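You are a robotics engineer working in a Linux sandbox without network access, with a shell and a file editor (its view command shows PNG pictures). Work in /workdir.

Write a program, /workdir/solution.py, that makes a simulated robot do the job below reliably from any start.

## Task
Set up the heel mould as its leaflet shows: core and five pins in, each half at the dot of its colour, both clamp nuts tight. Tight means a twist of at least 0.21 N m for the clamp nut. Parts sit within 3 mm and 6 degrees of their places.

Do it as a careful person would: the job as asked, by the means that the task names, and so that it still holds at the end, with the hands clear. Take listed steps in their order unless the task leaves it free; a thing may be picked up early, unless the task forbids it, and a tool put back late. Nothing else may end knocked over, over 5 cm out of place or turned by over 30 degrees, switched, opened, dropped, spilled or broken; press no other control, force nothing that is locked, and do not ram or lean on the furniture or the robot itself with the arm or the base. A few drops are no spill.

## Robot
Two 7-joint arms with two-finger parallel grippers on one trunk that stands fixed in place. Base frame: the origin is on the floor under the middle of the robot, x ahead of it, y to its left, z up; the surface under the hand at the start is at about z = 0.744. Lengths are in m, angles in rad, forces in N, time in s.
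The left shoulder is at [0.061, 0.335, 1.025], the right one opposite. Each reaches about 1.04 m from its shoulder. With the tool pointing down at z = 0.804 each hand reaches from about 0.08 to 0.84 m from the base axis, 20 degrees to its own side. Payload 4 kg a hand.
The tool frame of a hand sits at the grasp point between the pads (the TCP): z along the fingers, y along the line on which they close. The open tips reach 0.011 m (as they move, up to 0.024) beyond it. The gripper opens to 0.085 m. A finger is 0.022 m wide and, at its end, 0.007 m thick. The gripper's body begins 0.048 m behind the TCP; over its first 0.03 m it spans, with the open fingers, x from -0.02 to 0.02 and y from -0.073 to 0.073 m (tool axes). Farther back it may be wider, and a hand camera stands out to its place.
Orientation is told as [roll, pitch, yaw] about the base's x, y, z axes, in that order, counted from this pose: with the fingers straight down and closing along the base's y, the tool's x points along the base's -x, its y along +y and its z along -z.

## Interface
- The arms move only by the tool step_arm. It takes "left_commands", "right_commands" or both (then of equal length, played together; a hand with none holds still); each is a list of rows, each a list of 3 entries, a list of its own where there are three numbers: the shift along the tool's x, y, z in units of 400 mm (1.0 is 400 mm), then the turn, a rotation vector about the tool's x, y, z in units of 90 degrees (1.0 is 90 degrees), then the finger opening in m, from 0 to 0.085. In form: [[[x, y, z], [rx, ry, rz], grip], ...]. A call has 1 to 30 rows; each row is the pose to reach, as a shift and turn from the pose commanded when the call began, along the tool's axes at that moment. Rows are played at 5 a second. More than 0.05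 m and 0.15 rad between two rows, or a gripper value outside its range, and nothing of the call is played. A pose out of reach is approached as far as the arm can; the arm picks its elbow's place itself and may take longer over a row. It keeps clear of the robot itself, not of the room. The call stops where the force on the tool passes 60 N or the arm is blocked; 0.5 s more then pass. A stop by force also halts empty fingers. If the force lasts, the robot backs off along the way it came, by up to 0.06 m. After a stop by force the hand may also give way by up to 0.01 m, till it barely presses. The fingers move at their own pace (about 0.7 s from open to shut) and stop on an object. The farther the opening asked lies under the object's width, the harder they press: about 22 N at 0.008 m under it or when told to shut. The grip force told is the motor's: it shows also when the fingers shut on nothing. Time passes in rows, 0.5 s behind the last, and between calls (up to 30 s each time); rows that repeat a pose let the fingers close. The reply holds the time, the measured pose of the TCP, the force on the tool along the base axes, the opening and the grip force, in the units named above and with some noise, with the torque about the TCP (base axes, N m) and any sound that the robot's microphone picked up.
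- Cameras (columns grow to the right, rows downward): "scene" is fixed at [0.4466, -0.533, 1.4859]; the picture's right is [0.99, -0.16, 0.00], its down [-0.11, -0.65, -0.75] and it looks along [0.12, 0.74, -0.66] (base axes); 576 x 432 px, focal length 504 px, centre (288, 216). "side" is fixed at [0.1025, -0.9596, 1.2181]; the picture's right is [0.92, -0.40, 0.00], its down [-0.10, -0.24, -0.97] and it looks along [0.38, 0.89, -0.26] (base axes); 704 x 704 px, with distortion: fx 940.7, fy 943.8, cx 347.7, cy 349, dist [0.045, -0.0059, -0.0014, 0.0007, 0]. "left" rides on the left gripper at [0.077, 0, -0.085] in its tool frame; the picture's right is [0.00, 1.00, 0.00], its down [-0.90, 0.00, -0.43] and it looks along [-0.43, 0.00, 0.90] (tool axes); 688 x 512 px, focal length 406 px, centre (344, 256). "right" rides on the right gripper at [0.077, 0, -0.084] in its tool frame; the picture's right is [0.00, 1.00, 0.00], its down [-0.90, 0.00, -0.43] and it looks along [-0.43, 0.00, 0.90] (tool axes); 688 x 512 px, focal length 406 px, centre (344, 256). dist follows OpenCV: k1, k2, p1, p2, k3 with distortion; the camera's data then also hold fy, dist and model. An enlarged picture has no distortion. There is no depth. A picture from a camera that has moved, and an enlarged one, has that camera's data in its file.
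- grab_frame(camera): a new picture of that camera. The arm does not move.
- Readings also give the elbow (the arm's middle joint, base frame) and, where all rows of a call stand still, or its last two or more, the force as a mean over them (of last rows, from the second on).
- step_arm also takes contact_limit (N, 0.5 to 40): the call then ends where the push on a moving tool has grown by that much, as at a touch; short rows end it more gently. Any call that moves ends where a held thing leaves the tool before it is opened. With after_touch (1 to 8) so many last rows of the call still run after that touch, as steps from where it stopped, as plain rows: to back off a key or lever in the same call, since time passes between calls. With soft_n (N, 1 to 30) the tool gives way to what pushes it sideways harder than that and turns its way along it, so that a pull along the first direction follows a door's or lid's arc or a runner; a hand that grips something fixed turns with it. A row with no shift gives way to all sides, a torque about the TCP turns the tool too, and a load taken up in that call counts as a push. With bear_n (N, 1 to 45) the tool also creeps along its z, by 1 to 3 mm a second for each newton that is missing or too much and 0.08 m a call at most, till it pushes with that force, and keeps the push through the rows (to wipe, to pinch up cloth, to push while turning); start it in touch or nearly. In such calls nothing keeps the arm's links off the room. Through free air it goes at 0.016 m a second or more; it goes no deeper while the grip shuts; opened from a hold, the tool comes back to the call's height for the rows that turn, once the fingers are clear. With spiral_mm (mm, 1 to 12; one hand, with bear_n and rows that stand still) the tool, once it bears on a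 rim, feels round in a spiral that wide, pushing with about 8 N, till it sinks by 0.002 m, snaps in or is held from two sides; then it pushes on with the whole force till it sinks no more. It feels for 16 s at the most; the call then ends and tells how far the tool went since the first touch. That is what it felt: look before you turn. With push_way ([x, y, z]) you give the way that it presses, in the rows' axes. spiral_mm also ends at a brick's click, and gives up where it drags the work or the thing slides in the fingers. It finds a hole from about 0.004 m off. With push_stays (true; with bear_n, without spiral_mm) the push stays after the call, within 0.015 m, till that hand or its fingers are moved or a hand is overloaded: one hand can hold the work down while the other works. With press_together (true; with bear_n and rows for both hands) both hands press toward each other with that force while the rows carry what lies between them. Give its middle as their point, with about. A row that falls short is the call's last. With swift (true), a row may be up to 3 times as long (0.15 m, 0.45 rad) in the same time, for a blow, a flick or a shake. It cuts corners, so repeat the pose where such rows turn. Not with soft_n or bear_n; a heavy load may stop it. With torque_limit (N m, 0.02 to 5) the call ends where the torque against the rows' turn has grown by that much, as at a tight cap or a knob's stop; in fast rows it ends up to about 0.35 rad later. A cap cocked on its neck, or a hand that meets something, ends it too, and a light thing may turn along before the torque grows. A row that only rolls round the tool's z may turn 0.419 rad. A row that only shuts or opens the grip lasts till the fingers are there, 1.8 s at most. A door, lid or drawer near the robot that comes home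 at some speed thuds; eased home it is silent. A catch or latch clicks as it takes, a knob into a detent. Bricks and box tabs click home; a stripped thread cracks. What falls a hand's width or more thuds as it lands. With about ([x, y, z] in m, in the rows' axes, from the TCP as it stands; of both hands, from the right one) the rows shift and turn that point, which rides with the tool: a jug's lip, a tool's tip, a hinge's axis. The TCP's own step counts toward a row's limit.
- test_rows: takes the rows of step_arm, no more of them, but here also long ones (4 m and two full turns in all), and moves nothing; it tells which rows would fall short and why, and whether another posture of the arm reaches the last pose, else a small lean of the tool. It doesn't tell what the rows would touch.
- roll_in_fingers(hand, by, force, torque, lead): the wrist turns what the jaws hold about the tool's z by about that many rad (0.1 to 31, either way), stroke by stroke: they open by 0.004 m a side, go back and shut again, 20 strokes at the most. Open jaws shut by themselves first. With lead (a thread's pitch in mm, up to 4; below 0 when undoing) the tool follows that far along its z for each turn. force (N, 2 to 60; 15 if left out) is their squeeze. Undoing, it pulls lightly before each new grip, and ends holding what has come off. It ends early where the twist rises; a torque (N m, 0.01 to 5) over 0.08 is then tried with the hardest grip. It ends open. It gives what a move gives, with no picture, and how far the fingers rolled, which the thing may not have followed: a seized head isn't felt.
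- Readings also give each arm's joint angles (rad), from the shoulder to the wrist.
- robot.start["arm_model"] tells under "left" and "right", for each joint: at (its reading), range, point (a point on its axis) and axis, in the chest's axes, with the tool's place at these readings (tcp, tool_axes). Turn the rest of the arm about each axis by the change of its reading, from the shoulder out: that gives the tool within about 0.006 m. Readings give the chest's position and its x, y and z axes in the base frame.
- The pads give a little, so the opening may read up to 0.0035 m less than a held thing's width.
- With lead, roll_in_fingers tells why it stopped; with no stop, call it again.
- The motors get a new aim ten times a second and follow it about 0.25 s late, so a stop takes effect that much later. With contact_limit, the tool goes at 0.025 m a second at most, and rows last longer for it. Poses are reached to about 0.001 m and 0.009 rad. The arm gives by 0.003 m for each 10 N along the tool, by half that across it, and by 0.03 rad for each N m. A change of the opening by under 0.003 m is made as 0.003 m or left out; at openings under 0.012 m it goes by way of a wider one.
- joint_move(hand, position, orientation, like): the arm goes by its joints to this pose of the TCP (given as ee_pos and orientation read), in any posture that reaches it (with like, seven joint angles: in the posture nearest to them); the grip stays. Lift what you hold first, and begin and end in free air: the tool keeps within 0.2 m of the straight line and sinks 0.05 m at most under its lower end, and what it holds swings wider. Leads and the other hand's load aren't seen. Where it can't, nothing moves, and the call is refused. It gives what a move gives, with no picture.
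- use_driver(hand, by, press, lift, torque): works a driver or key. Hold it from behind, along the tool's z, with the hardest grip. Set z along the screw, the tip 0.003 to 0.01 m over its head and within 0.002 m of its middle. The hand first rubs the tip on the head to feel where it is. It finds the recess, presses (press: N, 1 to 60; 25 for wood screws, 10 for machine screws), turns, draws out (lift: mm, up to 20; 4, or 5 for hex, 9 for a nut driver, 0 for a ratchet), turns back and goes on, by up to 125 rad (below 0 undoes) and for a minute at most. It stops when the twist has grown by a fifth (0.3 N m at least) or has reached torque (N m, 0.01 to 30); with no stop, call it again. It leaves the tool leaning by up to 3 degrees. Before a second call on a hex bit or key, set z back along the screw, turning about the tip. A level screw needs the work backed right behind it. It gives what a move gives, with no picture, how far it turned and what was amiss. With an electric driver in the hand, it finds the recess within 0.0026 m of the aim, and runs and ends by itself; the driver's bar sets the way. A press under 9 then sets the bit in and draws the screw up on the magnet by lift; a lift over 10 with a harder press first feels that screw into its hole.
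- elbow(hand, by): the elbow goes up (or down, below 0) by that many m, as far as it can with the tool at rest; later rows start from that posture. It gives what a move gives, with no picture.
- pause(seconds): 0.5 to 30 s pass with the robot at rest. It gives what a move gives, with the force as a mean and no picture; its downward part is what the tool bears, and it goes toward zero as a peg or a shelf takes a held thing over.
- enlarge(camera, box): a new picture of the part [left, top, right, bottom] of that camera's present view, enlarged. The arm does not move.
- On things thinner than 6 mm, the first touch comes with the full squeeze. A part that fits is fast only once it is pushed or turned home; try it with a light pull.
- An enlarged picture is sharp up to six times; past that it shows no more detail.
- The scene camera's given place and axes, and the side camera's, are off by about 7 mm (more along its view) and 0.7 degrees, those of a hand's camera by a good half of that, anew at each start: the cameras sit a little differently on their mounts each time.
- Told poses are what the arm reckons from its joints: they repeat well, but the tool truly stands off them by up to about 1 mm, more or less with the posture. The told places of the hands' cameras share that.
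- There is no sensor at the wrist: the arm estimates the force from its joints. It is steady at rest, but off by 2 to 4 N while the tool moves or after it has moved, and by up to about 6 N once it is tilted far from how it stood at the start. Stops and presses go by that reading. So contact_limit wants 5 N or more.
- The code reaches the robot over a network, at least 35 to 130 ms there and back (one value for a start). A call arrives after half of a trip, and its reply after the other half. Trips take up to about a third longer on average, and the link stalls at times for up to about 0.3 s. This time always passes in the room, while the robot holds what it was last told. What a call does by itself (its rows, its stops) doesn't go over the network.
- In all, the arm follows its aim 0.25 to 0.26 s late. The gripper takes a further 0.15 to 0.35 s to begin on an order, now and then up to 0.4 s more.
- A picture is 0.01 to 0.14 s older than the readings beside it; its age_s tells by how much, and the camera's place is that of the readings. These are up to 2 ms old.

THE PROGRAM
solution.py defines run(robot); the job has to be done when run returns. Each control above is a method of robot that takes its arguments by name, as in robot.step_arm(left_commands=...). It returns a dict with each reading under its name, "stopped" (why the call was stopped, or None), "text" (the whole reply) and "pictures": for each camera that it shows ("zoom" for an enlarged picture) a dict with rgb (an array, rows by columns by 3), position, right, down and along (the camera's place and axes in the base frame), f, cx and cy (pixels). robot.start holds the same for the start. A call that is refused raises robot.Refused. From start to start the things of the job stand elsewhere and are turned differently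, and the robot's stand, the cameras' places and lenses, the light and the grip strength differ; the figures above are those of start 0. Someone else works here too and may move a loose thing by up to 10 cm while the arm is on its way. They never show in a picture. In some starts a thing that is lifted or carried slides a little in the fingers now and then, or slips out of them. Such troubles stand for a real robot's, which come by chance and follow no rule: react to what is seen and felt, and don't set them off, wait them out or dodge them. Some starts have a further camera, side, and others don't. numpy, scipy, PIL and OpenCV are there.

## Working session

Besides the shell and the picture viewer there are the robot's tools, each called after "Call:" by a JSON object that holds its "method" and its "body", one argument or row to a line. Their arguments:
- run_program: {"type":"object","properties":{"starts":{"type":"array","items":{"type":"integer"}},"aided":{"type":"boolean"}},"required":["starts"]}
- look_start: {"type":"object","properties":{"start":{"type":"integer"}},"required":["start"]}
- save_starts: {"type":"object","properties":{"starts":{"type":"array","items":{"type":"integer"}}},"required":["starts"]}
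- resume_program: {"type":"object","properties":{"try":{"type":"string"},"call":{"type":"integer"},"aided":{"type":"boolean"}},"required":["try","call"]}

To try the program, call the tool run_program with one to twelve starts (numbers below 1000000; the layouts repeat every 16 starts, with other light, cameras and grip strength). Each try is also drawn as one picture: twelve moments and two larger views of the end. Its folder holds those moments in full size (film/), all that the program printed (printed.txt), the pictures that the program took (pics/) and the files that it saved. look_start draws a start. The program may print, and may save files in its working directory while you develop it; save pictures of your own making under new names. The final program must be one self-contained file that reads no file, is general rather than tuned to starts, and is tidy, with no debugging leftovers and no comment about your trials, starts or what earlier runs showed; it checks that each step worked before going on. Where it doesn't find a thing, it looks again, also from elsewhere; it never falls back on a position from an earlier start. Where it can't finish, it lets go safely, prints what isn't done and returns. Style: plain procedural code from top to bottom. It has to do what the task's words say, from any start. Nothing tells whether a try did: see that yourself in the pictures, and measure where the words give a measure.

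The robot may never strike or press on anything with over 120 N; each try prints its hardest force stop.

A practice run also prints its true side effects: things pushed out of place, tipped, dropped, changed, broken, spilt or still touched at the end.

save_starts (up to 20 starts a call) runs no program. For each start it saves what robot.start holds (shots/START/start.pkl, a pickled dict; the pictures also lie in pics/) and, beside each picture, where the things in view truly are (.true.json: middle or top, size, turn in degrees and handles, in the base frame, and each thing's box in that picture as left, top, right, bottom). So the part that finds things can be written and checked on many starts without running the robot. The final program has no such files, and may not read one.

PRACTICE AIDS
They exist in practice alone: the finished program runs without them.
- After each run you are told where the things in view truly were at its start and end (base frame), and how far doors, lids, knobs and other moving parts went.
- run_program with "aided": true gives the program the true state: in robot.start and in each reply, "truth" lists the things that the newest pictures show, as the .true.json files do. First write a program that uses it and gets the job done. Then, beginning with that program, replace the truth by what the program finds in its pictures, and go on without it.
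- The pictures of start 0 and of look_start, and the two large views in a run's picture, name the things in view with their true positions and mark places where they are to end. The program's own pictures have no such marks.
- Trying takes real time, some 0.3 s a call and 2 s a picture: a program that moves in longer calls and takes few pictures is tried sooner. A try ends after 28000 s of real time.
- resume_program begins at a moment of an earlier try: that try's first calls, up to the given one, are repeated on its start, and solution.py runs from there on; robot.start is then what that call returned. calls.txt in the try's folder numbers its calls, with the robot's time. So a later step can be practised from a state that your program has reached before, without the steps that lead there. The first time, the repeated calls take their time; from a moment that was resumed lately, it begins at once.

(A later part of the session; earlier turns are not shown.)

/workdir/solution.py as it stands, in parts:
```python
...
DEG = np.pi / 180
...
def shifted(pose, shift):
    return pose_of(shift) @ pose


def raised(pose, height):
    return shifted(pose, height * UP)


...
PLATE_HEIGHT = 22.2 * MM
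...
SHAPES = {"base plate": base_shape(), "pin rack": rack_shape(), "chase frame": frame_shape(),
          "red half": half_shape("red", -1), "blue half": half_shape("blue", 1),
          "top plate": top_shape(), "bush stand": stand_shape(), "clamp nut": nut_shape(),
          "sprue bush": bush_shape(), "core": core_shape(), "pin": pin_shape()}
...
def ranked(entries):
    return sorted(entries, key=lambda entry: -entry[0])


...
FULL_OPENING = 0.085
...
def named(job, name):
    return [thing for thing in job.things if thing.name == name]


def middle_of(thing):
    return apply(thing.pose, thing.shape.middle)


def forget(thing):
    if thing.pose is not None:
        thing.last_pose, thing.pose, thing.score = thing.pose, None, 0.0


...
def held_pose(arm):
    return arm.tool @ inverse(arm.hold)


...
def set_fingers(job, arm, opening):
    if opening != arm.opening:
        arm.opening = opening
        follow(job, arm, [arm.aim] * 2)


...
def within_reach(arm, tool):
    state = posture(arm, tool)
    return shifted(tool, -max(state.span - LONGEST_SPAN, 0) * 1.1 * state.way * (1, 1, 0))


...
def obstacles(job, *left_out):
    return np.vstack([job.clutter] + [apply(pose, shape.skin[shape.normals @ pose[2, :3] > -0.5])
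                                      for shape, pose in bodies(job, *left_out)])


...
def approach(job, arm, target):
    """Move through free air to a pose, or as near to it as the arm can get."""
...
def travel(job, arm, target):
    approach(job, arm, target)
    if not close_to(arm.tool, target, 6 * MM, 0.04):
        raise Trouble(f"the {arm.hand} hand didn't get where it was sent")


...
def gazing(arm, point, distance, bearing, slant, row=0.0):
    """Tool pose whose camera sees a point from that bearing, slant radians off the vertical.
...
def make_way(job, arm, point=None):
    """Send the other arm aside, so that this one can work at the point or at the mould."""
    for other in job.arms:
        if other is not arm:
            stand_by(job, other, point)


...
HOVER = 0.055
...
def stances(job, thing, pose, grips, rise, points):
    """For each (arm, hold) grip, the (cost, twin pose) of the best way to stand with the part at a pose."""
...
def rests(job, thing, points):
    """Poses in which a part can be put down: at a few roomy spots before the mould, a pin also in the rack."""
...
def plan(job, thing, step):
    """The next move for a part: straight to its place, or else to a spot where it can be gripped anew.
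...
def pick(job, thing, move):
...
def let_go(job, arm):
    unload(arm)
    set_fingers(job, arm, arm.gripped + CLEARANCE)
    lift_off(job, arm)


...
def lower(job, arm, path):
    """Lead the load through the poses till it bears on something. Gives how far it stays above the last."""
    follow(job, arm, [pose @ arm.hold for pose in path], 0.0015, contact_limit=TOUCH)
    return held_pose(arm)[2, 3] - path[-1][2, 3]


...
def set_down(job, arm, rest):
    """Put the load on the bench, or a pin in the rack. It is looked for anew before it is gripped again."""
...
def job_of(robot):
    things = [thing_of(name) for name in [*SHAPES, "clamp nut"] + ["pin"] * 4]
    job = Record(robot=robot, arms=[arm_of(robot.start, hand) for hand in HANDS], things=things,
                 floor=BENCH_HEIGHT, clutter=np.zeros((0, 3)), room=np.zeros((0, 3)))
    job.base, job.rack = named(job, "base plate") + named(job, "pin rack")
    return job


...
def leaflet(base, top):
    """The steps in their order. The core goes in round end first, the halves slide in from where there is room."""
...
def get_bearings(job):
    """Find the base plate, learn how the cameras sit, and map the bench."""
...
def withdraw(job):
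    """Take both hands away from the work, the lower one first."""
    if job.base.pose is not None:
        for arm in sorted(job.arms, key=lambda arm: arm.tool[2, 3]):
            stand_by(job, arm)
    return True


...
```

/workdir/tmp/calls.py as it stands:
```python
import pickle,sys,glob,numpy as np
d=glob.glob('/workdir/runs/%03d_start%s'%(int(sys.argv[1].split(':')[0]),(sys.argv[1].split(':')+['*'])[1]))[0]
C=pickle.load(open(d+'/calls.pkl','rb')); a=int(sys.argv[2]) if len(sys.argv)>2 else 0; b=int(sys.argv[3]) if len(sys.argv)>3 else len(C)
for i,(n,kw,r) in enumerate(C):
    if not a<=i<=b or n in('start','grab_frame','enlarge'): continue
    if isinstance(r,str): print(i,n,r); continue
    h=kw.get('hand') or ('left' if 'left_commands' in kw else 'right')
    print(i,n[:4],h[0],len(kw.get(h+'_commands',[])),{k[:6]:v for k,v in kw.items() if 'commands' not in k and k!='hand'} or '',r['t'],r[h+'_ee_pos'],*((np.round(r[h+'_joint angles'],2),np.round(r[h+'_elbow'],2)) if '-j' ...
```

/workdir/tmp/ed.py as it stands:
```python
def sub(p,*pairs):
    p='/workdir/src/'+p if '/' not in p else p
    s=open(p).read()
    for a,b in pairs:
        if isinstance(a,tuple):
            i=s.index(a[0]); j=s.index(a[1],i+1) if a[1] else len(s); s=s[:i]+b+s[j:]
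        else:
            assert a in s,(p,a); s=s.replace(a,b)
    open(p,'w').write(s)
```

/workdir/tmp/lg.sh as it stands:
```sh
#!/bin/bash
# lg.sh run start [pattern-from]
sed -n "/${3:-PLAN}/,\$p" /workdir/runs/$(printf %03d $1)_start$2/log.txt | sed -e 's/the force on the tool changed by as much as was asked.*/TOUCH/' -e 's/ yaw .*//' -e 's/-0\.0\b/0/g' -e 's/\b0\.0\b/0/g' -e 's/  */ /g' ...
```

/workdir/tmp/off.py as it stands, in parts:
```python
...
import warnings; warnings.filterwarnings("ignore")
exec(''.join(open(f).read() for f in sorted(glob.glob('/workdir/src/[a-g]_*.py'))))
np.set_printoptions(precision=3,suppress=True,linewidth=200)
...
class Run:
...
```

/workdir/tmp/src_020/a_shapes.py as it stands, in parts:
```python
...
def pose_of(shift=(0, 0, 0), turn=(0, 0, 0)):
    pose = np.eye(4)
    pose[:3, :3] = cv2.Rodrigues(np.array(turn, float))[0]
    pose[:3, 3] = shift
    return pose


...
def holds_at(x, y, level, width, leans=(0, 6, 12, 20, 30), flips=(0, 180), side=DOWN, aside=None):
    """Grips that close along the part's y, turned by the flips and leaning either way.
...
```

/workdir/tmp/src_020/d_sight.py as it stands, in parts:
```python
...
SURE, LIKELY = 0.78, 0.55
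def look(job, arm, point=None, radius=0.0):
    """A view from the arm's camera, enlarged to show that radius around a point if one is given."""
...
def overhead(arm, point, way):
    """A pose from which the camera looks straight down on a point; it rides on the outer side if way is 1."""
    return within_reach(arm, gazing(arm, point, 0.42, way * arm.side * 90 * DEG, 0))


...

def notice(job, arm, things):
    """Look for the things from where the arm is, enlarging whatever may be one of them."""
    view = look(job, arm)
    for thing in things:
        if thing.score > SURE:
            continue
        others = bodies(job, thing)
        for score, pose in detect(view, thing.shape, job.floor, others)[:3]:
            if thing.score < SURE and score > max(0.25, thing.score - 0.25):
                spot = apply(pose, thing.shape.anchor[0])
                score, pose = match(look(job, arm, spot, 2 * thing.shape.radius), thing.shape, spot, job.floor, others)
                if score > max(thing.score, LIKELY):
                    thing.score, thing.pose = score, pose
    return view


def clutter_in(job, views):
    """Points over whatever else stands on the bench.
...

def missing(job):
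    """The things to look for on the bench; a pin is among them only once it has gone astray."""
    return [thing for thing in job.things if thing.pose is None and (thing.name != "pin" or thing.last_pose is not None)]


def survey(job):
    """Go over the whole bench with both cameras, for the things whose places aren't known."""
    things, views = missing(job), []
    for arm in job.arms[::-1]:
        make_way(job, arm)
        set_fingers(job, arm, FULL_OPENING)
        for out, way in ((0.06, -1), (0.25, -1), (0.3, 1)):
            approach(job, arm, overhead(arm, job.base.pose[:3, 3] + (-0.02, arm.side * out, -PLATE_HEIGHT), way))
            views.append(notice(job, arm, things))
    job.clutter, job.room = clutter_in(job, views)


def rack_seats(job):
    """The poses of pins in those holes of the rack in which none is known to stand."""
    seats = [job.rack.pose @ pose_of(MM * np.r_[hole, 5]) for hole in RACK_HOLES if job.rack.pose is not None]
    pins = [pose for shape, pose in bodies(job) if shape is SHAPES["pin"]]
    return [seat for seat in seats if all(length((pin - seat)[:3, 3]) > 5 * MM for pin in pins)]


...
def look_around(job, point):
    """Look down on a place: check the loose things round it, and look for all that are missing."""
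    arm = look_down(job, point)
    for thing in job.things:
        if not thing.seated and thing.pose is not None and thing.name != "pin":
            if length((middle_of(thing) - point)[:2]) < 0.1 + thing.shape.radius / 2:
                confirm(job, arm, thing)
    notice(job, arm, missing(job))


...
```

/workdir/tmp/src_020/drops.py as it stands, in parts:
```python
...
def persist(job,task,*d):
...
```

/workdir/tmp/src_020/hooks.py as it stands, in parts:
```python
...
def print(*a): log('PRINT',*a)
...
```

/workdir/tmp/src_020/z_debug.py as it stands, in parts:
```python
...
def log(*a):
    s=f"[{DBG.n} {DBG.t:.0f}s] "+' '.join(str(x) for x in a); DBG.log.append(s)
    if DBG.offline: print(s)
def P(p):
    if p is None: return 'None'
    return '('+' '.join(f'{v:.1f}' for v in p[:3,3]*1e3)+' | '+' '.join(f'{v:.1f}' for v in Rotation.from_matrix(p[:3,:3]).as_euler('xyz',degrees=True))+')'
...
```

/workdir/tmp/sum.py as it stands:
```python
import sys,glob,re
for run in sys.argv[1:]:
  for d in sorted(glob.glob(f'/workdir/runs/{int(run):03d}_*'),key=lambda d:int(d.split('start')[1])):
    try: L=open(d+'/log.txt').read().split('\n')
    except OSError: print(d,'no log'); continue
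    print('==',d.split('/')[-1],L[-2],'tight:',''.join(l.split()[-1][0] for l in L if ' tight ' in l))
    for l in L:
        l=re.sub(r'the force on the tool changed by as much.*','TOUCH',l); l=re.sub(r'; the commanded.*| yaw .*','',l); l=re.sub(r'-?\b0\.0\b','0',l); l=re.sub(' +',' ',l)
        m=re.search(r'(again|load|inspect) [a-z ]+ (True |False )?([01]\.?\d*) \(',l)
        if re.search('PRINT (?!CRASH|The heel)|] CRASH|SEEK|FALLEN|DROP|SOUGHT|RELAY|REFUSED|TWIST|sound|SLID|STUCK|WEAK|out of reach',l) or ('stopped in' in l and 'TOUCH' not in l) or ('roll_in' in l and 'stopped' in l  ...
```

```bash
cd /workdir && cat > tmp/e.py <<'E'
exec(open('/workdir/tmp/ed.py').read())
sub('d_sight.py',
(('def survey(job):','def rack_seats'),'''def visit(job, station):
    """The view from one of the stations over the bench. The first one is kept, to tell changes by."""
    make_way(job, station.arm)
    approach(job, station.arm, station.pose)
    set_fingers(job, station.arm, FULL_OPENING)
    view = look(job, station.arm)
    station.view = station.view or view
    return view


def survey(job):
    """Go over the whole bench with both cameras, for the parts and for whatever else stands there."""
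    job.stations = []
    for arm in job.arms[::-1]:
        for ahead, out, way in ((0.1, 0.08, -1), (-0.04, 0.06, -1), (-0.02, 0.25, -1), (-0.02, 0.3, 1)):
            point = job.base.pose[:3, 3] + (ahead, arm.side * out, -PLATE_HEIGHT)
            job.stations.append(Record(arm=arm, point=point, pose=overhead(arm, point, way), view=None))
            notice(job, arm, visit(job, job.stations[-1]), missing(job, SURE))
    job.clutter, job.room = clutter_in(job, [station.view for station in job.stations])


'''),
('''def notice(job, arm, things):
    """Look for the things from where the arm is, enlarging whatever may be one of them."""
    view = look(job, arm)
    for thing in things:
        if thing.score > SURE:
            continue
''','''def notice(job, arm, view, things):
    """Look for the things in the arm's present view, enlarging whatever may be one of them."""
    for thing in things:
'''),
(('def missing(job):','def visit'),'''def missing(job, score=LIKELY):
    """The things to look for on the bench; a pin is among them only once it has gone astray."""
    return [thing for thing in job.things if not thing.seated and thing.score < score and thing.name != "pin"]


'''),
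('notice(job, arm, missing(job))','notice(job, arm, look(job, arm), missing(job))'))
E
python3 tmp/e.py
cat > src/lab.py <<'E'
def run(robot):
    job=job_of(robot); steps=leaflet(job.base,*named(job,'top plate')); get_bearings(job)
    rng=np.random.default_rng(int(robot.start['pictures']['left']['rgb'].sum()))
    persist(job,fit_part,steps[0])
    pins=named(job,'pin'); laid=[]
    for k,pin in enumerate(pins):
      try:
        if k in(0,4):
            pts=obstacles(job,pin); grips=[(a,h) for a in job.arms for h in pin.shape.holds if abs(h.tool[2,2]+.707)<.01 and h.tool[2,3]<0.035]
            pin.shape.reversible=False
            tk=stances(job,pin,pin.pose,grips,HOVER,pts); best=[]
            for rest in [r for r in rests(job,pin,pts) if abs(r[2,2])<.1]:
                best+=[(-c-t[0]-rng.uniform(0,1),g,t[1],e) for (c,e),t,g in zip(stances(job,pin,rest,grips,HOVER,pts),tk,grips)]
            c,g,s,e=ranked(best)[0]; log('LAB',c)
            if c==-np.inf: continue
            pick(job,pin,Record(arm=g[0],hold=g[1],start=s)); set_down(job,g[0],e); arm=g[0]; pin.pose=pin.last_pose
            m=middle_of(pin); home=np.arctan2(*(arm.shoulder-m)[1::-1])
            for b,sl in ((-90,0),(90,0),(0,0)):
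                approach(job,arm,within_reach(arm,gazing(arm,m,0.25,home+b*DEG,sl*DEG))); look(job,arm,m,0.03); log('LAID',P(pin.pose),np.round(pin.pose[:3,2],3).tolist())
        else:
            move=plan(job,pin,steps[1]); pick(job,pin,move); arm=move.arm
            p=job.base.pose[:3,3]+(rng.uniform(0.02,0.14),rng.uniform(-.06,.06),rng.uniform(0.03,0.05))
            pose=shifted(held_pose(arm),p-held_pose(arm)[:3,3]); travel(job,arm,raised(pose,0.04)@arm.hold); lower(job,arm,[pose]); let_go(job,arm); forget(pin)
      except Trouble as t: log('PRINT',t)
    for s in job.stations: visit(job,s); log('STATION')
    withdraw(job)
E
cat > build.py <<'E'
import sys,glob
s=''.join(open(f).read() for f in sorted(glob.glob('/workdir/src/[a-g]_*.py')))
if 'final' not in sys.argv:
    h=open('/workdir/src/hooks.py').read()
    if 'drop' in sys.argv: h+=f'DROPS={sys.argv[2:] or [""]}\n'+open('/workdir/src/drops.py').read()
    if 'lab' in sys.argv: h+=open('/workdir/src/lab.py').read()
    s+='\nHOOKS='+repr(h)+open('/workdir/src/z_debug.py').read()
open('/workdir/solution.py','w').write(s); compile(s,'solution.py','exec'); print(len(s.split('\n')),'lines')
E
echo "wrap('visit',lambda r,job,s:log(' visit',[t is s for t in job.stations].index(True)))" >> src/hooks.py
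python3 build.py lab; python3 - <<'E'
exec(open('/workdir/tmp/off.py').read())
for h in SHAPES['pin'].holds: print(P(h.tool),h.width)
E
```

```text
1726 lines
(-6.4 0.0 47.2 | 180.0 30.0 180.0) 0.004
(-2.8 0.0 47.2 | 180.0 20.0 180.0) 0.004
(-1.6 0.0 46.6 | 180.0 12.0 180.0) 0.004
(-0.8 0.0 45.9 | 180.0 6.0 180.0) 0.004
(-0.0 0.0 44.9 | 180.0 0.0 180.0) 0.004
(0.8 0.0 45.9 | 180.0 -6.0 180.0) 0.004
(1.6 0.0 46.6 | 180.0 -12.0 180.0) 0.004
(2.8 0.0 47.2 | 180.0 -20.0 180.0) 0.004
(6.4 0.0 47.2 | 180.0 -30.0 180.0) 0.004
(-23.2 0.0 35.1 | 180.0 45.0 180.0) 0.004
(23.2 0.0 35.1 | 180.0 -45.0 180.0) 0.004
(-24.8 0.0 28.4 | 180.0 60.0 180.0) 0.004
(24.8 0.0 28.4 | 180.0 -60.0 180.0) 0.004
(-22.5 0.0 15.0 | -0.0 90.0 0.0) 0.004
(22.5 0.0 15.0 | 0.0 -90.0 0.0) 0.004
(-9.5 21.9 15.0 | 90.0 0.0 0.0) 0.03
(0.0 21.9 15.0 | 90.0 0.0 0.0) 0.03
(9.5 21.9 15.0 | 90.0 0.0 0.0) 0.03
```

Call:
{"method": "run_program", "body": {
  "starts": [1,19,21,22,24,27],
  "aided": true
}}

```text
start 1: the program ran to its end; ended at 185 s after 96 calls; force stops 0; side effects: none; picture: runs/021_start1/film.png
truly, at the start (base frame, m): pocket core middle [0.554, 0.128, 0.748], turned -16.0 degrees; core pin middle [0.728, -0.024, 0.755], turned -91.0 degrees; core pin middle [0.727, -0.056, 0.755], turned -91.0 degrees; core pin middle [0.727, -0.088, 0.755], turned -91.0 degrees; core pin middle [0.726, -0.12, 0.755], turned -91.0 degrees; core pin middle [0.726, -0.152, 0.755], turned -91.0 degrees; chase frame middle [0.574, -0.284, 0.741], turned -6.0 degrees; red dot mould half middle [0.627, 0.129, 0.748], turned -85.0 degrees; blue dot mould half middle [0.744, 0.035, 0.748], turned 162.0 degrees; top plate middle [0.367, 0.052, 0.742], turned -76.0 degrees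; sprue bush middle [0.546, -0.399, 0.747], turned 176.0 degrees; clamp nut middle [0.47, -0.154, 0.744], turned -82.0 degrees; clamp nut middle [0.414, -0.247, 0.744], turned 84.0 degrees; red block heel middle [0.492, -0.516, 0.757], turned -84.0 degrees; red block heel middle [0.577, -0.525, 0.757], turned -116.0 degrees; gold trim plate middle [0.649, -0.462, 0.739], turned -81.0 degrees
truly, at the end (base frame, m): pocket core middle [0.597, -0.102, 0.758], turned -96.0 degrees; core pin middle [0.728, -0.024, 0.755], turned -91.0 degrees; core pin middle [0.727, -0.056, 0.755], turned -91.0 degrees; core pin middle [0.727, -0.088, 0.755], turned -91.0 degrees; core pin middle [0.726, -0.12, 0.755], turned -91.0 degrees; core pin middle [0.726, -0.152, 0.755], turned -91.0 degrees; chase frame middle [0.574, -0.284, 0.741], turned -6.0 degrees; red dot mould half middle [0.627, 0.129, 0.748], turned -85.0 degrees; blue dot mould half middle [0.744, 0.035, 0.748], turned 162.0 degrees; top plate middle [0.367, 0.052, 0.742], turned -76.0 degrees; sprue bush middle [0.546, -0.399, 0.747], turned 176.0 degrees; clamp nut middle [0.47, -0.154, 0.744], turned -82.0 degrees; clamp nut middle [0.414, -0.247, 0.744], turned 84.0 degrees; core pin rack middle [0.727, -0.088, 0.743], turned -91.0 degrees; bush stand middle [0.739, -0.23, 0.745], turned -96.0 degrees; red block heel middle [0.492, -0.516, 0.757], turned -84.0 degrees

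start 19: the program ran to its end; ended at 175 s after 109 calls; force stops 0; side effects: none; picture: runs/021_start19/film.png
truly, at the start (base frame, m): pocket core middle [0.557, 0.257, 0.745], turned -103.0 degrees; core pin middle [0.758, 0.262, 0.751], turned -83.0 degrees; core pin middle [0.762, 0.23, 0.751], turned -83.0 degrees; core pin middle [0.77, 0.166, 0.751], turned -83.0 degrees; core pin middle [0.774, 0.135, 0.751], turned -83.0 degrees; chase frame middle [0.767, -0.188, 0.738], turned 2.0 degrees; red dot mould half middle [0.661, 0.237, 0.744], turned -113.0 degrees; blue dot mould half middle [0.759, 0.385, 0.744], turned 179.0 degrees; top plate middle [0.574, 0.47, 0.738], turned -51.0 degrees; sprue bush middle [0.54, 0.022, 0.744], turned -138.0 degrees; clamp nut middle [0.461, -0.055, 0.74], turned -54.0 degrees; clamp nut middle [0.45, -0.114, 0.74], turned -169.0 degrees; red block heel middle [0.613, -0.362, 0.754], turned -76.0 degrees; core pin rack middle [0.766, 0.198, 0.739], turned -83.0 degrees
truly, at the end (base frame, m): pocket core middle [0.663, 0.063, 0.755], turned -88.0 degrees; core pin middle [0.758, 0.262, 0.751], turned -83.0 degrees; core pin middle [0.762, 0.23, 0.751], turned -83.0 degrees; core pin middle [0.766, 0.198, 0.751], turned -83.0 degrees; core pin middle [0.77, 0.166, 0.751], turned -83.0 degrees; core pin middle [0.774, 0.135, 0.751], turned -83.0 degrees; chase frame middle [0.767, -0.188, 0.738], turned 2.0 degrees; red dot mould half middle [0.661, 0.237, 0.744], turned -113.0 degrees; blue dot mould half middle [0.759, 0.385, 0.744], turned 179.0 degrees; top plate middle [0.574, 0.47, 0.738], turned -51.0 degrees; sprue bush middle [0.54, 0.022, 0.744], turned -138.0 degrees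; clamp nut middle [0.461, -0.055, 0.74], turned -54.0 degrees; clamp nut middle [0.45, -0.114, 0.74], turned -169.0 degrees; core pin rack middle [0.766, 0.198, 0.739], turned -83.0 degrees; bush stand middle [0.82, -0.047, 0.741], turned -88.0 degrees; red block heel middle [0.613, -0.362, 0.754], turned -76.0 degrees

start 21: the program ran to its end; ended at 179 s after 94 calls; force stops 0; side effects: none; picture: runs/021_start21/film.png
truly, at the start (base frame, m): pocket core middle [0.502, 0.13, 0.76], turned -108.0 degrees; core pin middle [0.818, 0.11, 0.767], turned -93.0 degrees; core pin middle [0.816, 0.078, 0.767], turned -93.0 degrees; core pin middle [0.815, 0.046, 0.767], turned -93.0 degrees; core pin middle [0.813, 0.014, 0.767], turned -93.0 degrees; core pin middle [0.811, -0.018, 0.767], turned -93.0 degrees; chase frame middle [0.694, -0.226, 0.754], turned 7.0 degrees; red dot mould half middle [0.74, 0.169, 0.76], turned -104.0 degrees; blue dot mould half middle [0.848, 0.197, 0.76], turned 73.0 degrees; top plate middle [0.673, 0.314, 0.754], turned -178.0 degrees; sprue bush middle [0.825, -0.209, 0.76], turned -98.0 degrees; clamp nut middle [0.563, -0.057, 0.756], turned 61.0 degrees; clamp nut middle [0.497, -0.136, 0.756], turned 84.0 degrees; red block heel middle [0.598, -0.428, 0.77], turned -82.0 degrees; red block heel middle [0.683, -0.434, 0.77], turned -114.0 degrees; gold trim plate middle [0.754, -0.369, 0.751], turned -79.0 degrees
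truly, at the end (base frame, m): pocket core middle [0.691, -0.01, 0.77], turned -94.0 degrees; core pin middle [0.818, 0.11, 0.767], turned -93.0 degrees; core pin middle [0.816, 0.078, 0.767], turned -93.0 degrees; core pin middle [0.815, 0.046, 0.767], turned -93.0 degrees; core pin middle [0.813, 0.014, 0.767], turned -93.0 degrees; core pin middle [0.811, -0.018, 0.767], turned -93.0 degrees; chase frame middle [0.694, -0.226, 0.754], turned 7.0 degrees; red dot mould half middle [0.74, 0.169, 0.76], turned -104.0 degrees; blue dot mould half middle [0.848, 0.197, 0.76], turned 73.0 degrees; top plate middle [0.673, 0.314, 0.754], turned -178.0 degrees; sprue bush middle [0.825, -0.209, 0.76], turned -98.0 degrees; clamp nut middle [0.563, -0.057, 0.756], turned 61.0 degrees; clamp nut middle [0.497, -0.136, 0.756], turned 84.0 degrees; core pin rack middle [0.815, 0.046, 0.755], turned -93.0 degrees; bush stand middle [0.837, -0.135, 0.757], turned -94.0 degrees; mould leaflet middle [1.004, -0.05, 0.88], turned -91.0 degrees

start 22: the program ran to its end; ended at 177 s after 89 calls; force stops 0; side effects: none; picture: runs/021_start22/film.png
truly, at the start (base frame, m): pocket core middle [0.393, 0.123, 0.75], turned 110.0 degrees; core pin middle [0.725, 0.228, 0.757], turned -97.0 degrees; core pin middle [0.721, 0.196, 0.757], turned -97.0 degrees; core pin middle [0.717, 0.164, 0.757], turned -97.0 degrees; core pin middle [0.713, 0.132, 0.757], turned -97.0 degrees; core pin middle [0.709, 0.101, 0.757], turned -97.0 degrees; chase frame middle [0.595, -0.135, 0.744], turned 111.0 degrees; red dot mould half middle [0.384, 0.317, 0.75], turned -175.0 degrees; blue dot mould half middle [0.658, 0.327, 0.75], turned 162.0 degrees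; top plate middle [0.54, 0.468, 0.744], turned -44.0 degrees; sprue bush middle [0.764, -0.118, 0.75], turned 23.0 degrees; clamp nut middle [0.336, -0.007, 0.746], turned -41.0 degrees; clamp nut middle [0.367, -0.082, 0.746], turned -94.0 degrees; red block heel middle [0.536, -0.344, 0.76], turned -75.0 degrees; gold trim plate middle [0.683, -0.266, 0.741], turned -72.0 degrees; red block heel middle [0.621, -0.339, 0.76], turned -107.0 degrees
truly, at the end (base frame, m): pocket core middle [0.575, 0.083, 0.76], turned -87.0 degrees; core pin middle [0.725, 0.228, 0.757], turned -97.0 degrees; core pin middle [0.721, 0.196, 0.757], turned -97.0 degrees; core pin middle [0.717, 0.164, 0.757], turned -97.0 degrees; core pin middle [0.713, 0.132, 0.757], turned -97.0 degrees; core pin middle [0.709, 0.101, 0.757], turned -97.0 degrees; chase frame middle [0.595, -0.135, 0.744], turned 111.0 degrees; red dot mould half middle [0.384, 0.317, 0.75], turned -175.0 degrees; blue dot mould half middle [0.658, 0.327, 0.75], turned 162.0 degrees; top plate middle [0.54, 0.468, 0.744], turned -44.0 degrees; sprue bush middle [0.764, -0.118, 0.75], turned 23.0 degrees; clamp nut middle [0.336, -0.007, 0.746], turned -41.0 degrees; clamp nut middle [0.367, -0.082, 0.746], turned -94.0 degrees; core pin rack middle [0.717, 0.164, 0.745], turned -97.0 degrees; bush stand middle [0.735, -0.023, 0.747], turned -87.0 degrees; red block heel middle [0.536, -0.344, 0.76], turned -75.0 degrees

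start 24: the program ran to its end; ended at 176 s after 90 calls; force stops 0; side effects: none; picture: runs/021_start24/film.png
truly, at the start (base frame, m): pocket core middle [0.468, 0.084, 0.749], turned -164.0 degrees; core pin middle [0.721, 0.035, 0.756], turned -84.0 degrees; core pin middle [0.725, 0.003, 0.756], turned -84.0 degrees; core pin middle [0.728, -0.029, 0.756], turned -84.0 degrees; core pin middle [0.731, -0.061, 0.756], turned -84.0 degrees; core pin middle [0.734, -0.092, 0.756], turned -84.0 degrees; chase frame middle [0.659, -0.262, 0.742], turned -89.0 degrees; red dot mould half middle [0.599, 0.151, 0.749], turned -125.0 degrees; blue dot mould half middle [0.726, 0.153, 0.749], turned -56.0 degrees; top plate middle [0.743, 0.29, 0.743], turned -171.0 degrees; sprue bush middle [0.789, -0.229, 0.748], turned 137.0 degrees; clamp nut middle [0.522, -0.267, 0.745], turned 40.0 degrees; clamp nut middle [0.588, -0.4, 0.745], turned -143.0 degrees; red block heel middle [0.542, -0.469, 0.758], turned -77.0 degrees; red block heel middle [0.627, -0.467, 0.758], turned -109.0 degrees; gold trim plate middle [0.691, -0.396, 0.74], turned -74.0 degrees
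truly, at the end (base frame, m): pocket core middle [0.595, -0.043, 0.759], turned -89.0 degrees; core pin middle [0.721, 0.035, 0.756], turned -84.0 degrees; core pin middle [0.725, 0.003, 0.756], turned -84.0 degrees; core pin middle [0.728, -0.029, 0.756], turned -84.0 degrees; core pin middle [0.731, -0.061, 0.756], turned -84.0 degrees; core pin middle [0.734, -0.092, 0.756], turned -84.0 degrees; chase frame middle [0.659, -0.262, 0.742], turned -89.0 degrees; red dot mould half middle [0.599, 0.151, 0.749], turned -125.0 degrees; blue dot mould half middle [0.726, 0.153, 0.749], turned -56.0 degrees; top plate middle [0.743, 0.29, 0.743], turned -171.0 degrees; sprue bush middle [0.789, -0.229, 0.748], turned 137.0 degrees; clamp nut middle [0.522, -0.267, 0.745], turned 40.0 degrees; clamp nut middle [0.588, -0.4, 0.745], turned -143.0 degrees; core pin rack middle [0.728, -0.029, 0.744], turned -84.0 degrees; bush stand middle [0.752, -0.155, 0.746], turned -89.0 degrees; red block heel middle [0.542, -0.469, 0.758], turned -77.0 degrees

start 27: the program ran to its end; ended at 221 s after 126 calls; force stops 0; side effects: none; picture: runs/021_start27/film.png
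truly, at the start (base frame, m): pocket core middle [0.49, 0.093, 0.761], turned -20.0 degrees; core pin middle [0.828, -0.021, 0.768], turned -104.0 degrees; core pin middle [0.821, -0.053, 0.768], turned -104.0 degrees; core pin middle [0.813, -0.084, 0.768], turned -104.0 degrees; core pin middle [0.806, -0.115, 0.768], turned -104.0 degrees; core pin middle [0.798, -0.146, 0.768], turned -104.0 degrees; chase frame middle [0.667, -0.269, 0.754], turned -14.0 degrees; red dot mould half middle [0.572, 0.023, 0.761], turned -133.0 degrees; blue dot mould half middle [0.786, 0.106, 0.761], turned -113.0 degrees; top plate middle [0.752, 0.29, 0.755], turned 61.0 degrees; sprue bush middle [0.792, -0.375, 0.761], turned -138.0 degrees; clamp nut middle [0.522, -0.076, 0.757], turned 149.0 degrees; clamp nut middle [0.493, -0.228, 0.757], turned -4.0 degrees; red block heel middle [0.588, -0.512, 0.77], turned -83.0 degrees; red block heel middle [0.672, -0.519, 0.77], turned -115.0 degrees; gold trim plate middle [0.743, -0.455, 0.752], turned -80.0 degrees
truly, at the end (base frame, m): pocket core middle [0.684, -0.094, 0.771], turned -95.0 degrees; core pin middle [0.828, -0.021, 0.768], turned -104.0 degrees; core pin middle [0.821, -0.053, 0.768], turned -104.0 degrees; core pin middle [0.813, -0.084, 0.768], turned -104.0 degrees; core pin middle [0.806, -0.115, 0.768], turned -104.0 degrees; core pin middle [0.798, -0.146, 0.768], turned -104.0 degrees; chase frame middle [0.667, -0.269, 0.754], turned -14.0 degrees; red dot mould half middle [0.572, 0.023, 0.761], turned -133.0 degrees; blue dot mould half middle [0.786, 0.106, 0.761], turned -113.0 degrees; top plate middle [0.752, 0.29, 0.755], turned 61.0 degrees; sprue bush middle [0.792, -0.375, 0.761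], turned -138.0 degrees; clamp nut middle [0.522, -0.076, 0.757], turned 149.0 degrees; clamp nut middle [0.493, -0.228, 0.757], turned -4.0 degrees; core pin rack middle [0.813, -0.084, 0.756], turned -104.0 degrees; bush stand middle [0.829, -0.221, 0.758], turned -95.0 degrees; mould leaflet middle [0.996, -0.171, 0.88], turned -103.0 degrees
```

```bash
cd /workdir && python3 tmp/sum.py 21 | cut -c1-140; sed -i 's/h.tool\[2,3\]<0.035/h.tool[2,3]<0.04/' src/lab.py; python3 build.py lab
```

```text
== 021_start1 [96 184s] cpu 40 tight: 
   [77 156s] WEAK sprue bush 0.63
   [96 184s] CRASH run:45 < run:1721 IndexError('list index out of range')
== 021_start19 [109 175s] cpu 44 tight: 
   [109 175s] CRASH run:45 < run:1721 IndexError('list index out of range')
== 021_start21 [94 179s] cpu 30 tight: 
   [94 179s] CRASH run:45 < run:1721 IndexError('list index out of range')
== 021_start22 [89 177s] cpu 33 tight: 
   [89 177s] CRASH run:45 < run:1721 IndexError('list index out of range')
== 021_start24 [90 176s] cpu 32 tight: 
   [90 176s] CRASH run:45 < run:1721 IndexError('list index out of range')
== 021_start27 [126 221s] cpu 40 tight: 
   [91 155s] PLAN core left RELAY 2.8 (491.5 91.5 785.8 | 0 0 159.6) (435.6 -10.0 785.6 | 0 0 180.0)
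   [101 179s] SEEK core [438. -10. 0.]
   [105 186s] SOUGHT core 0.89 (438.2 -10.5 748.2 | 0 0 -0.5) err [ 0.7 -0.5 0.2] tilt 0
   [126 221s] CRASH run:45 < run:1721 IndexError('list index out of range')
1726 lines
```

Call:
{"method": "run_program", "body": {
  "starts": [1],
  "aided": true
}}

```text
start 1: the program ran to its end; ended at 303 s after 148 calls; force stops 0; side effects: none; picture: runs/022_start1/film.png
truly, at the start (base frame, m): pocket core middle [0.554, 0.128, 0.748], turned -16.0 degrees; core pin middle [0.728, -0.024, 0.755], turned -91.0 degrees; core pin middle [0.727, -0.056, 0.755], turned -91.0 degrees; core pin middle [0.727, -0.088, 0.755], turned -91.0 degrees; core pin middle [0.726, -0.12, 0.755], turned -91.0 degrees; core pin middle [0.726, -0.152, 0.755], turned -91.0 degrees; chase frame middle [0.574, -0.284, 0.741], turned -6.0 degrees; red dot mould half middle [0.627, 0.129, 0.748], turned -85.0 degrees; blue dot mould half middle [0.744, 0.035, 0.748], turned 162.0 degrees; top plate middle [0.367, 0.052, 0.742], turned -76.0 degrees; sprue bush middle [0.546, -0.399, 0.747], turned 176.0 degrees; clamp nut middle [0.47, -0.154, 0.744], turned -82.0 degrees; clamp nut middle [0.414, -0.247, 0.744], turned 84.0 degrees; red block heel middle [0.492, -0.516, 0.757], turned -84.0 degrees; red block heel middle [0.577, -0.525, 0.757], turned -116.0 degrees; gold trim plate middle [0.649, -0.462, 0.739], turned -81.0 degrees
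truly, at the end (base frame, m): pocket core middle [0.597, -0.101, 0.758], turned -96.0 degrees; core pin middle [0.728, -0.025, 0.755], turned -91.0 degrees; core pin middle [0.721, -0.162, 0.766], turned -91.0 degrees; core pin middle [0.626, -0.049, 0.772], turned -90.0 degrees; core pin middle [0.7, -0.051, 0.75], turned -89.0 degrees; core pin middle [0.726, -0.153, 0.755], turned -91.0 degrees; chase frame middle [0.574, -0.284, 0.741], turned -6.0 degrees; red dot mould half middle [0.627, 0.129, 0.748], turned -85.0 degrees; blue dot mould half middle [0.744, 0.035, 0.748], turned 162.0 degrees; top plate middle [0.367, 0.052, 0.742], turned -76.0 degrees; sprue bush middle [0.546, -0.399, 0.747], turned 176.0 degrees; clamp nut middle [0.47, -0.154, 0.744], turned -82.0 degrees; clamp nut middle [0.414, -0.247, 0.744], turned 84.0 degrees; red block heel middle [0.492, -0.516, 0.757], turned -84.0 degrees; red block heel middle [0.577, -0.525, 0.757], turned -116.0 degrees; gold trim plate middle [0.649, -0.462, 0.739], turned -81.0 degrees
```

```bash
cd /workdir && python3 - <<'E'
exec(open('/workdir/tmp/ed.py').read())
sub('lab.py',("grips=[(a,h) for a","grips=[(a,Record(tool=raised(h.tool,0.005),width=h.width)) for a"),
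("pose=shifted(held_pose(arm),p-held_pose(arm)[:3,3]);","pose=pose_of(turn=(*rng.uniform(-.3,.3,2),0))@held_pose(arm); pose=shifted(pose,p-pose[:3,3]);"))
E
python3 build.py lab
```

```text
1726 lines
```

Call:
{"method": "run_program", "body": {
  "starts": [1,19],
  "aided": true
}}

```text
start 1: the program ran to its end; ended at 334 s after 163 calls; force stops 0; side effects: none; picture: runs/023_start1/film.png
truly, at the start (base frame, m): pocket core middle [0.554, 0.128, 0.748], turned -16.0 degrees; core pin middle [0.728, -0.024, 0.755], turned -91.0 degrees; core pin middle [0.727, -0.056, 0.755], turned -91.0 degrees; core pin middle [0.727, -0.088, 0.755], turned -91.0 degrees; core pin middle [0.726, -0.12, 0.755], turned -91.0 degrees; core pin middle [0.726, -0.152, 0.755], turned -91.0 degrees; chase frame middle [0.574, -0.284, 0.741], turned -6.0 degrees; red dot mould half middle [0.627, 0.129, 0.748], turned -85.0 degrees; blue dot mould half middle [0.744, 0.035, 0.748], turned 162.0 degrees; top plate middle [0.367, 0.052, 0.742], turned -76.0 degrees; sprue bush middle [0.546, -0.399, 0.747], turned 176.0 degrees; clamp nut middle [0.47, -0.154, 0.744], turned -82.0 degrees; clamp nut middle [0.414, -0.247, 0.744], turned 84.0 degrees; red block heel middle [0.492, -0.516, 0.757], turned -84.0 degrees; red block heel middle [0.577, -0.525, 0.757], turned -116.0 degrees; gold trim plate middle [0.649, -0.462, 0.739], turned -81.0 degrees
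truly, at the end (base frame, m): pocket core middle [0.597, -0.101, 0.758], turned -95.0 degrees; core pin middle [0.728, -0.024, 0.755], turned -91.0 degrees; core pin middle [0.657, -0.129, 0.759], turned 156.0 degrees; core pin middle [0.695, -0.069, 0.737], turned 97.0 degrees; core pin middle [0.648, -0.071, 0.759], turned 78.0 degrees; core pin middle [0.726, -0.153, 0.755], turned -91.0 degrees; chase frame middle [0.574, -0.284, 0.741], turned -6.0 degrees; red dot mould half middle [0.627, 0.129, 0.748], turned -85.0 degrees; blue dot mould half middle [0.744, 0.035, 0.748], turned 162.0 degrees; top plate middle [0.367, 0.052, 0.742], turned -76.0 degrees; sprue bush middle [0.546, -0.399, 0.747], turned 176.0 degrees; clamp nut middle [0.47, -0.154, 0.744], turned -82.0 degrees; clamp nut middle [0.414, -0.247, 0.744], turned 84.0 degrees; red block heel middle [0.492, -0.516, 0.757], turned -84.0 degrees; red block heel middle [0.577, -0.525, 0.757], turned -116.0 degrees; gold trim plate middle [0.649, -0.462, 0.739], turned -81.0 degrees

start 19: the program ran to its end; ended at 349 s after 187 calls; force stops 0; side effects: none; picture: runs/023_start19/film.png
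truly, at the start (base frame, m): pocket core middle [0.557, 0.257, 0.745], turned -103.0 degrees; core pin middle [0.758, 0.262, 0.751], turned -83.0 degrees; core pin middle [0.762, 0.23, 0.751], turned -83.0 degrees; core pin middle [0.77, 0.166, 0.751], turned -83.0 degrees; core pin middle [0.774, 0.135, 0.751], turned -83.0 degrees; chase frame middle [0.767, -0.188, 0.738], turned 2.0 degrees; red dot mould half middle [0.661, 0.237, 0.744], turned -113.0 degrees; blue dot mould half middle [0.759, 0.385, 0.744], turned 179.0 degrees; top plate middle [0.574, 0.47, 0.738], turned -51.0 degrees; sprue bush middle [0.54, 0.022, 0.744], turned -138.0 degrees; clamp nut middle [0.461, -0.055, 0.74], turned -54.0 degrees; clamp nut middle [0.45, -0.114, 0.74], turned -169.0 degrees; red block heel middle [0.613, -0.362, 0.754], turned -76.0 degrees; core pin rack middle [0.766, 0.198, 0.739], turned -83.0 degrees
truly, at the end (base frame, m): pocket core middle [0.663, 0.062, 0.755], turned -89.0 degrees; core pin middle [0.758, 0.262, 0.751], turned -82.0 degrees; core pin middle [0.711, 0.049, 0.756], turned -93.0 degrees; core pin middle [0.705, 0.088, 0.756], turned -42.0 degrees; core pin middle [0.767, 0.026, 0.734], turned -113.0 degrees; core pin middle [0.775, 0.135, 0.751], turned -82.0 degrees; chase frame middle [0.767, -0.188, 0.738], turned 2.0 degrees; red dot mould half middle [0.661, 0.237, 0.744], turned -113.0 degrees; blue dot mould half middle [0.759, 0.385, 0.744], turned 179.0 degrees; top plate middle [0.574, 0.47, 0.738], turned -51.0 degrees; sprue bush middle [0.54, 0.022, 0.744], turned -138.0 degrees; clamp nut middle [0.461, -0.055, 0.74], turned -54.0 degrees; clamp nut middle [0.45, -0.114, 0.74], turned -169.0 degrees; red block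 heel middle [0.613, -0.362, 0.754], turned -76.0 degrees; red block heel middle [0.698, -0.36, 0.754], turned -108.0 degrees; gold trim plate middle [0.762, -0.288, 0.735], turned -73.0 degrees
```

```bash
cd /workdir && export OMP_NUM_THREADS=1 OPENBLAS_NUM_THREADS=1 && grep -h "LAB\|PRINT" runs/023*/log.txt; cat > tmp/q.py <<'E'
exec(open('/workdir/tmp/off.py').read())
r=Run(23,1); job=r.job; job.rack=r.thing('pin rack'); pin=r.thing('pin'); pts=obstacles(job,pin)
grips=[(a,Record(tool=raised(h.tool,0.005),width=h.width)) for a in job.arms for h in pin.shape.holds if abs(h.tool[2,2]+.707)<.01]
print([c for c,_ in stances(job,pin,pin.pose,grips,HOVER,pts)])
R=rests(job,pin,pts); print(len(R))
for rest in R[:14:3]: print(P(rest),[round(c,1) for c,_ in stances(job,pin,rest,grips,HOVER,pts)])
E
python3 tmp/q.py
```

```text
[95 178s] LAB -4.992059113896489
[104 202s] PRINT the pin wasn't caught by the fingers
[112 219s] PRINT the right hand didn't get where it was sent
[121 236s] PRINT the right hand didn't get where it was sent
[131 261s] LAB -4.931755428749493
[140 282s] PRINT the pin wasn't caught by the fingers
[96 159s] PRINT Setback: the core wasn't caught by the fingers.
[125 199s] LAB -5.086176437360826
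[132 213s] PRINT the pin wasn't caught by the fingers
[159 284s] LAB -5.1723574892067194
[165 297s] PRINT the pin wasn't caught by the fingers
[np.float64(3.137667080963179), np.float64(3.261056262036525), np.float64(2.3652821145438914), np.float64(2.4411471132596767)]
48
(365.0 -115.0 736.1 | -0.0 90.0 0.0) [np.float64(2.8), np.float64(2.4), inf, inf]
(380.0 -130.0 736.1 | -90.0 90.0 0.0) [inf, inf, inf, np.float64(3.5)]
(395.0 -115.0 736.1 | -180.0 90.0 0.0) [np.float64(2.8), np.float64(2.4), inf, inf]
(380.0 -100.0 736.1 | 90.0 90.0 0.0) [inf, inf, inf, np.float64(3.5)]
(440.0 -70.0 736.1 | -0.0 90.0 0.0) [np.float64(3.7), np.float64(3.1), np.float64(5.4), inf]
```

```bash
cd /workdir && python3 tmp/calls.py 23:1 96 112 | cut -c1-170; python3 tmp/calls.py 23:19 88 97 | cut -c1-170;  tmp/lg.sh 23 19 PLAN 150 | head -8
```

```text
96 step l 30  185.2 [0.4904, 0.1581, 0.9894] [0.002, -0.338, -1.185] F [0.3, -0.7, -0.5] M [0.22, -0.13, -0.22] w 0.0348 0.1 
97 step l 2  186.9 [0.49, 0.1584, 0.99] [0.002, -0.338, -1.185] F [-0.4, -0.7, -1.0] M [0.19, -0.2, -0.21] w 0.0851 0.1 
98 step r 2  188.7 [0.4912, -0.3672, 0.9918] [-0.007, -0.341, 1.19] F [-0.5, 0.0, -0.7] M [0.07, -0.14, 0.03] w 0.0137 0.1 
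99 step r 21  193.6 [0.7066, -0.1396, 0.8332] [0.0, 0.788, 2.597] F [0.3, -0.6, -0.3] M [0.15, -0.04, 0.21] w 0.0137 0.1 
101 step r 15 {'contac': 10.0} 197.2 [0.7068, -0.1399, 0.7792] [0.0, 0.785, 2.597] F [-0.6, -0.4, 0.8] M [0.29, -0.13, 0.32] w 0.0137 0.1 
102 step r 2  198.6 [0.7068, -0.1398, 0.7792] [0.0, 0.785, 2.597] F [-0.6, -0.2, 0.8] M [0.27, -0.12, 0.31] w 0.0 32.5 
103 step r 2  199.9 [0.7068, -0.1398, 0.7792] [0.0, 0.785, 2.597] F [-0.5, -0.2, 0.8] M [0.25, -0.1, 0.3] w 0.0127 0.1 
104 step r 5  201.5 [0.7068, -0.1401, 0.8343] [0.0, 0.785, 2.596] F [1.0, 0.8, -1.9] M [0.03, -0.13, -0.05] w 0.0127 0.1 
105 step r 20  206.3 [0.727, -0.1205, 0.8392] [0.002, 0.0, 1.027] F [-1.2, -1.1, -0.1] M [0.1, -0.27, -0.08] w 0.0127 0.1 
107 step r 15 {'contac': 10.0} 210.0 [0.7268, -0.1207, 0.7835] [0.002, 0.002, 1.028] F [-0.9, -0.2, 1.4] M [0.11, -0.31, 0.25] w 0.0127 0.1 
108 step r 2  211.5 [0.7267, -0.1207, 0.7838] [0.002, 0.002, 1.028] F [-0.9, -0.5, 1.5] M [0.14, -0.27, 0.28] w 0.004 35.7 
109 step r 4  212.9 [0.7266, -0.1207, 0.8148] [0.002, 0.002, 1.028] F [0.4, 0.3, -3.1] M [-0.03, 0.02, 0.07] w 0.004 35.8 
110 step r 11  215.6 [0.6212, -0.0847, 0.8728] [0.111, 0.359, 1.047] F [-1.3, -0.5, -0.9] M [-0.1, -0.26, 0.18] w 0.004 36.1 
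111 step r 6  217.3 [0.6201, -0.0851, 0.8737] [0.111, 0.359, 1.047] F [-2.6, -1.7, 0.3] M [0.34, -0.43, 0.18] w 0.004 35.9 
112 step r 6  219.1 [0.6206, -0.0853, 0.8731] [0.114, 0.363, 1.054] F [-0.6, -1.8, -0.7] M [0.06, -0.31, -0.02] w 0.004 35.7 
88 step l 9  146.0 [0.6414, 0.3264, 1.0417] [-0.002, 0.447, -1.569] F [-1.1, -0.6, 0.7] M [0.1, -0.03, -0.19] w 0.0852 0.0 
90 step l 2  147.9 [0.6414, 0.3263, 1.0415] [-0.003, 0.447, -1.571] F [-1.1, -0.6, 0.6] M [0.11, -0.02, -0.19] w 0.0343 0.0 
91 step l 10  150.4 [0.5552, 0.2553, 0.8232] [0.002, -0.001, -1.796] F [0.1, -0.5, 1.0] M [0.06, 0.18, -0.01] w 0.0343 0.2 
93 step l 15 {'contac': 10.0} 154.1 [0.5563, 0.2564, 0.7687] [0.002, -0.001, -1.796] F [-1.9, 0.1, 0.8] M [-0.05, -0.16, 0.05] w 0.0343 0.1 
94 step l 2  155.6 [0.5562, 0.2564, 0.7687] [0.002, -0.001, -1.796] F [-2.0, 0.1, 0.8] M [-0.04, -0.17, 0.05] w 0.0 32.5 
95 step l 2  157.2 [0.5562, 0.2564, 0.7687] [0.002, -0.001, -1.796] F [-1.9, 0.1, 0.9] M [-0.04, -0.16, 0.05] w 0.0348 0.1 
96 step l 5  158.8 [0.5568, 0.2559, 0.8248] [0.002, -0.001, -1.796] F [-1.6, -0.2, -0.2] M [-0.01, -0.17, -0.09] w 0.0348 0.1 
97 step l 30  165.3 [0.5577, 0.2873, 1.0232] [0.128, 0.383, 1.887] F [-1.5, -0.4, -0.8] M [0.07, -0.3, 0.08] w 0.0348 0.1 
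[89 146s] PLAN core left final 0.5 (555.8 255.9 768.8 | 0 0 -103.0) (661.3 62.2 778.8 | 0 0 -88.4)
[92 150s] again core 0.91 (-0.5 0.4 0 | 0 0 0.1) err [-0.5 -0.2 -0.8] tilt 0
[96 159s] PRINT Setback: the core wasn't caught by the fingers.
[96 159s] SEEK core [556. 253. 0.]
[100 168s] again red half 0.93 (-0.6 0.1 -0.1 | 0 0 0.1) err [-1. 0.8 -0.1] tilt 0
[102 168s] SOUGHT core 0.79 (543.6 322.7 731.2 | 0 0 -103.8) err [-1.5 -0.8 -0.8] tilt 0
[102 168s] PLAN core left final 1.1 (544.3 325.6 768.8 | 0 0 -103.8) (661.3 62.2 778.8 | 0 0 -88.4)
[106 178s] again core 0.93 (-0.4 0.4 0 | 0 0 0) err [-1.1 -0.5 -0.8] tilt 0
```

```bash
cd /workdir && python3 - <<'E'
exec(open('/workdir/tmp/ed.py').read())
sub('lab.py',("grips=[(a,Record(tool=raised(h.tool,0.005),width=h.width)) for a in job.arms for h in pin.shape.holds if abs(h.tool[2,2]+.707)<.01 and h.tool[2,3]<0.04]","grips=[(a,h) for a in job.arms for h in holds_at(0,0,16,4,(45,),(0,),aside=7)]"),
("[r for r in rests(job,pin,pts) if","[raised(r,0.008) for r in rests(job,pin,pts) if"),("pin.pose=pin.last_pose","pin.pose=raised(pin.last_pose,-0.007)"),("travel(job,arm,raised(pose,0.04)@arm.hold); lower(job,arm,[pose]); let_go","approach(job,arm,raised(pose,0.02)@arm.hold); let_go"),("rng.uniform(0.02,0.14)","rng.uniform(0.0,0.14)"))
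E
python3 build.py lab
```

```text
1726 lines
```

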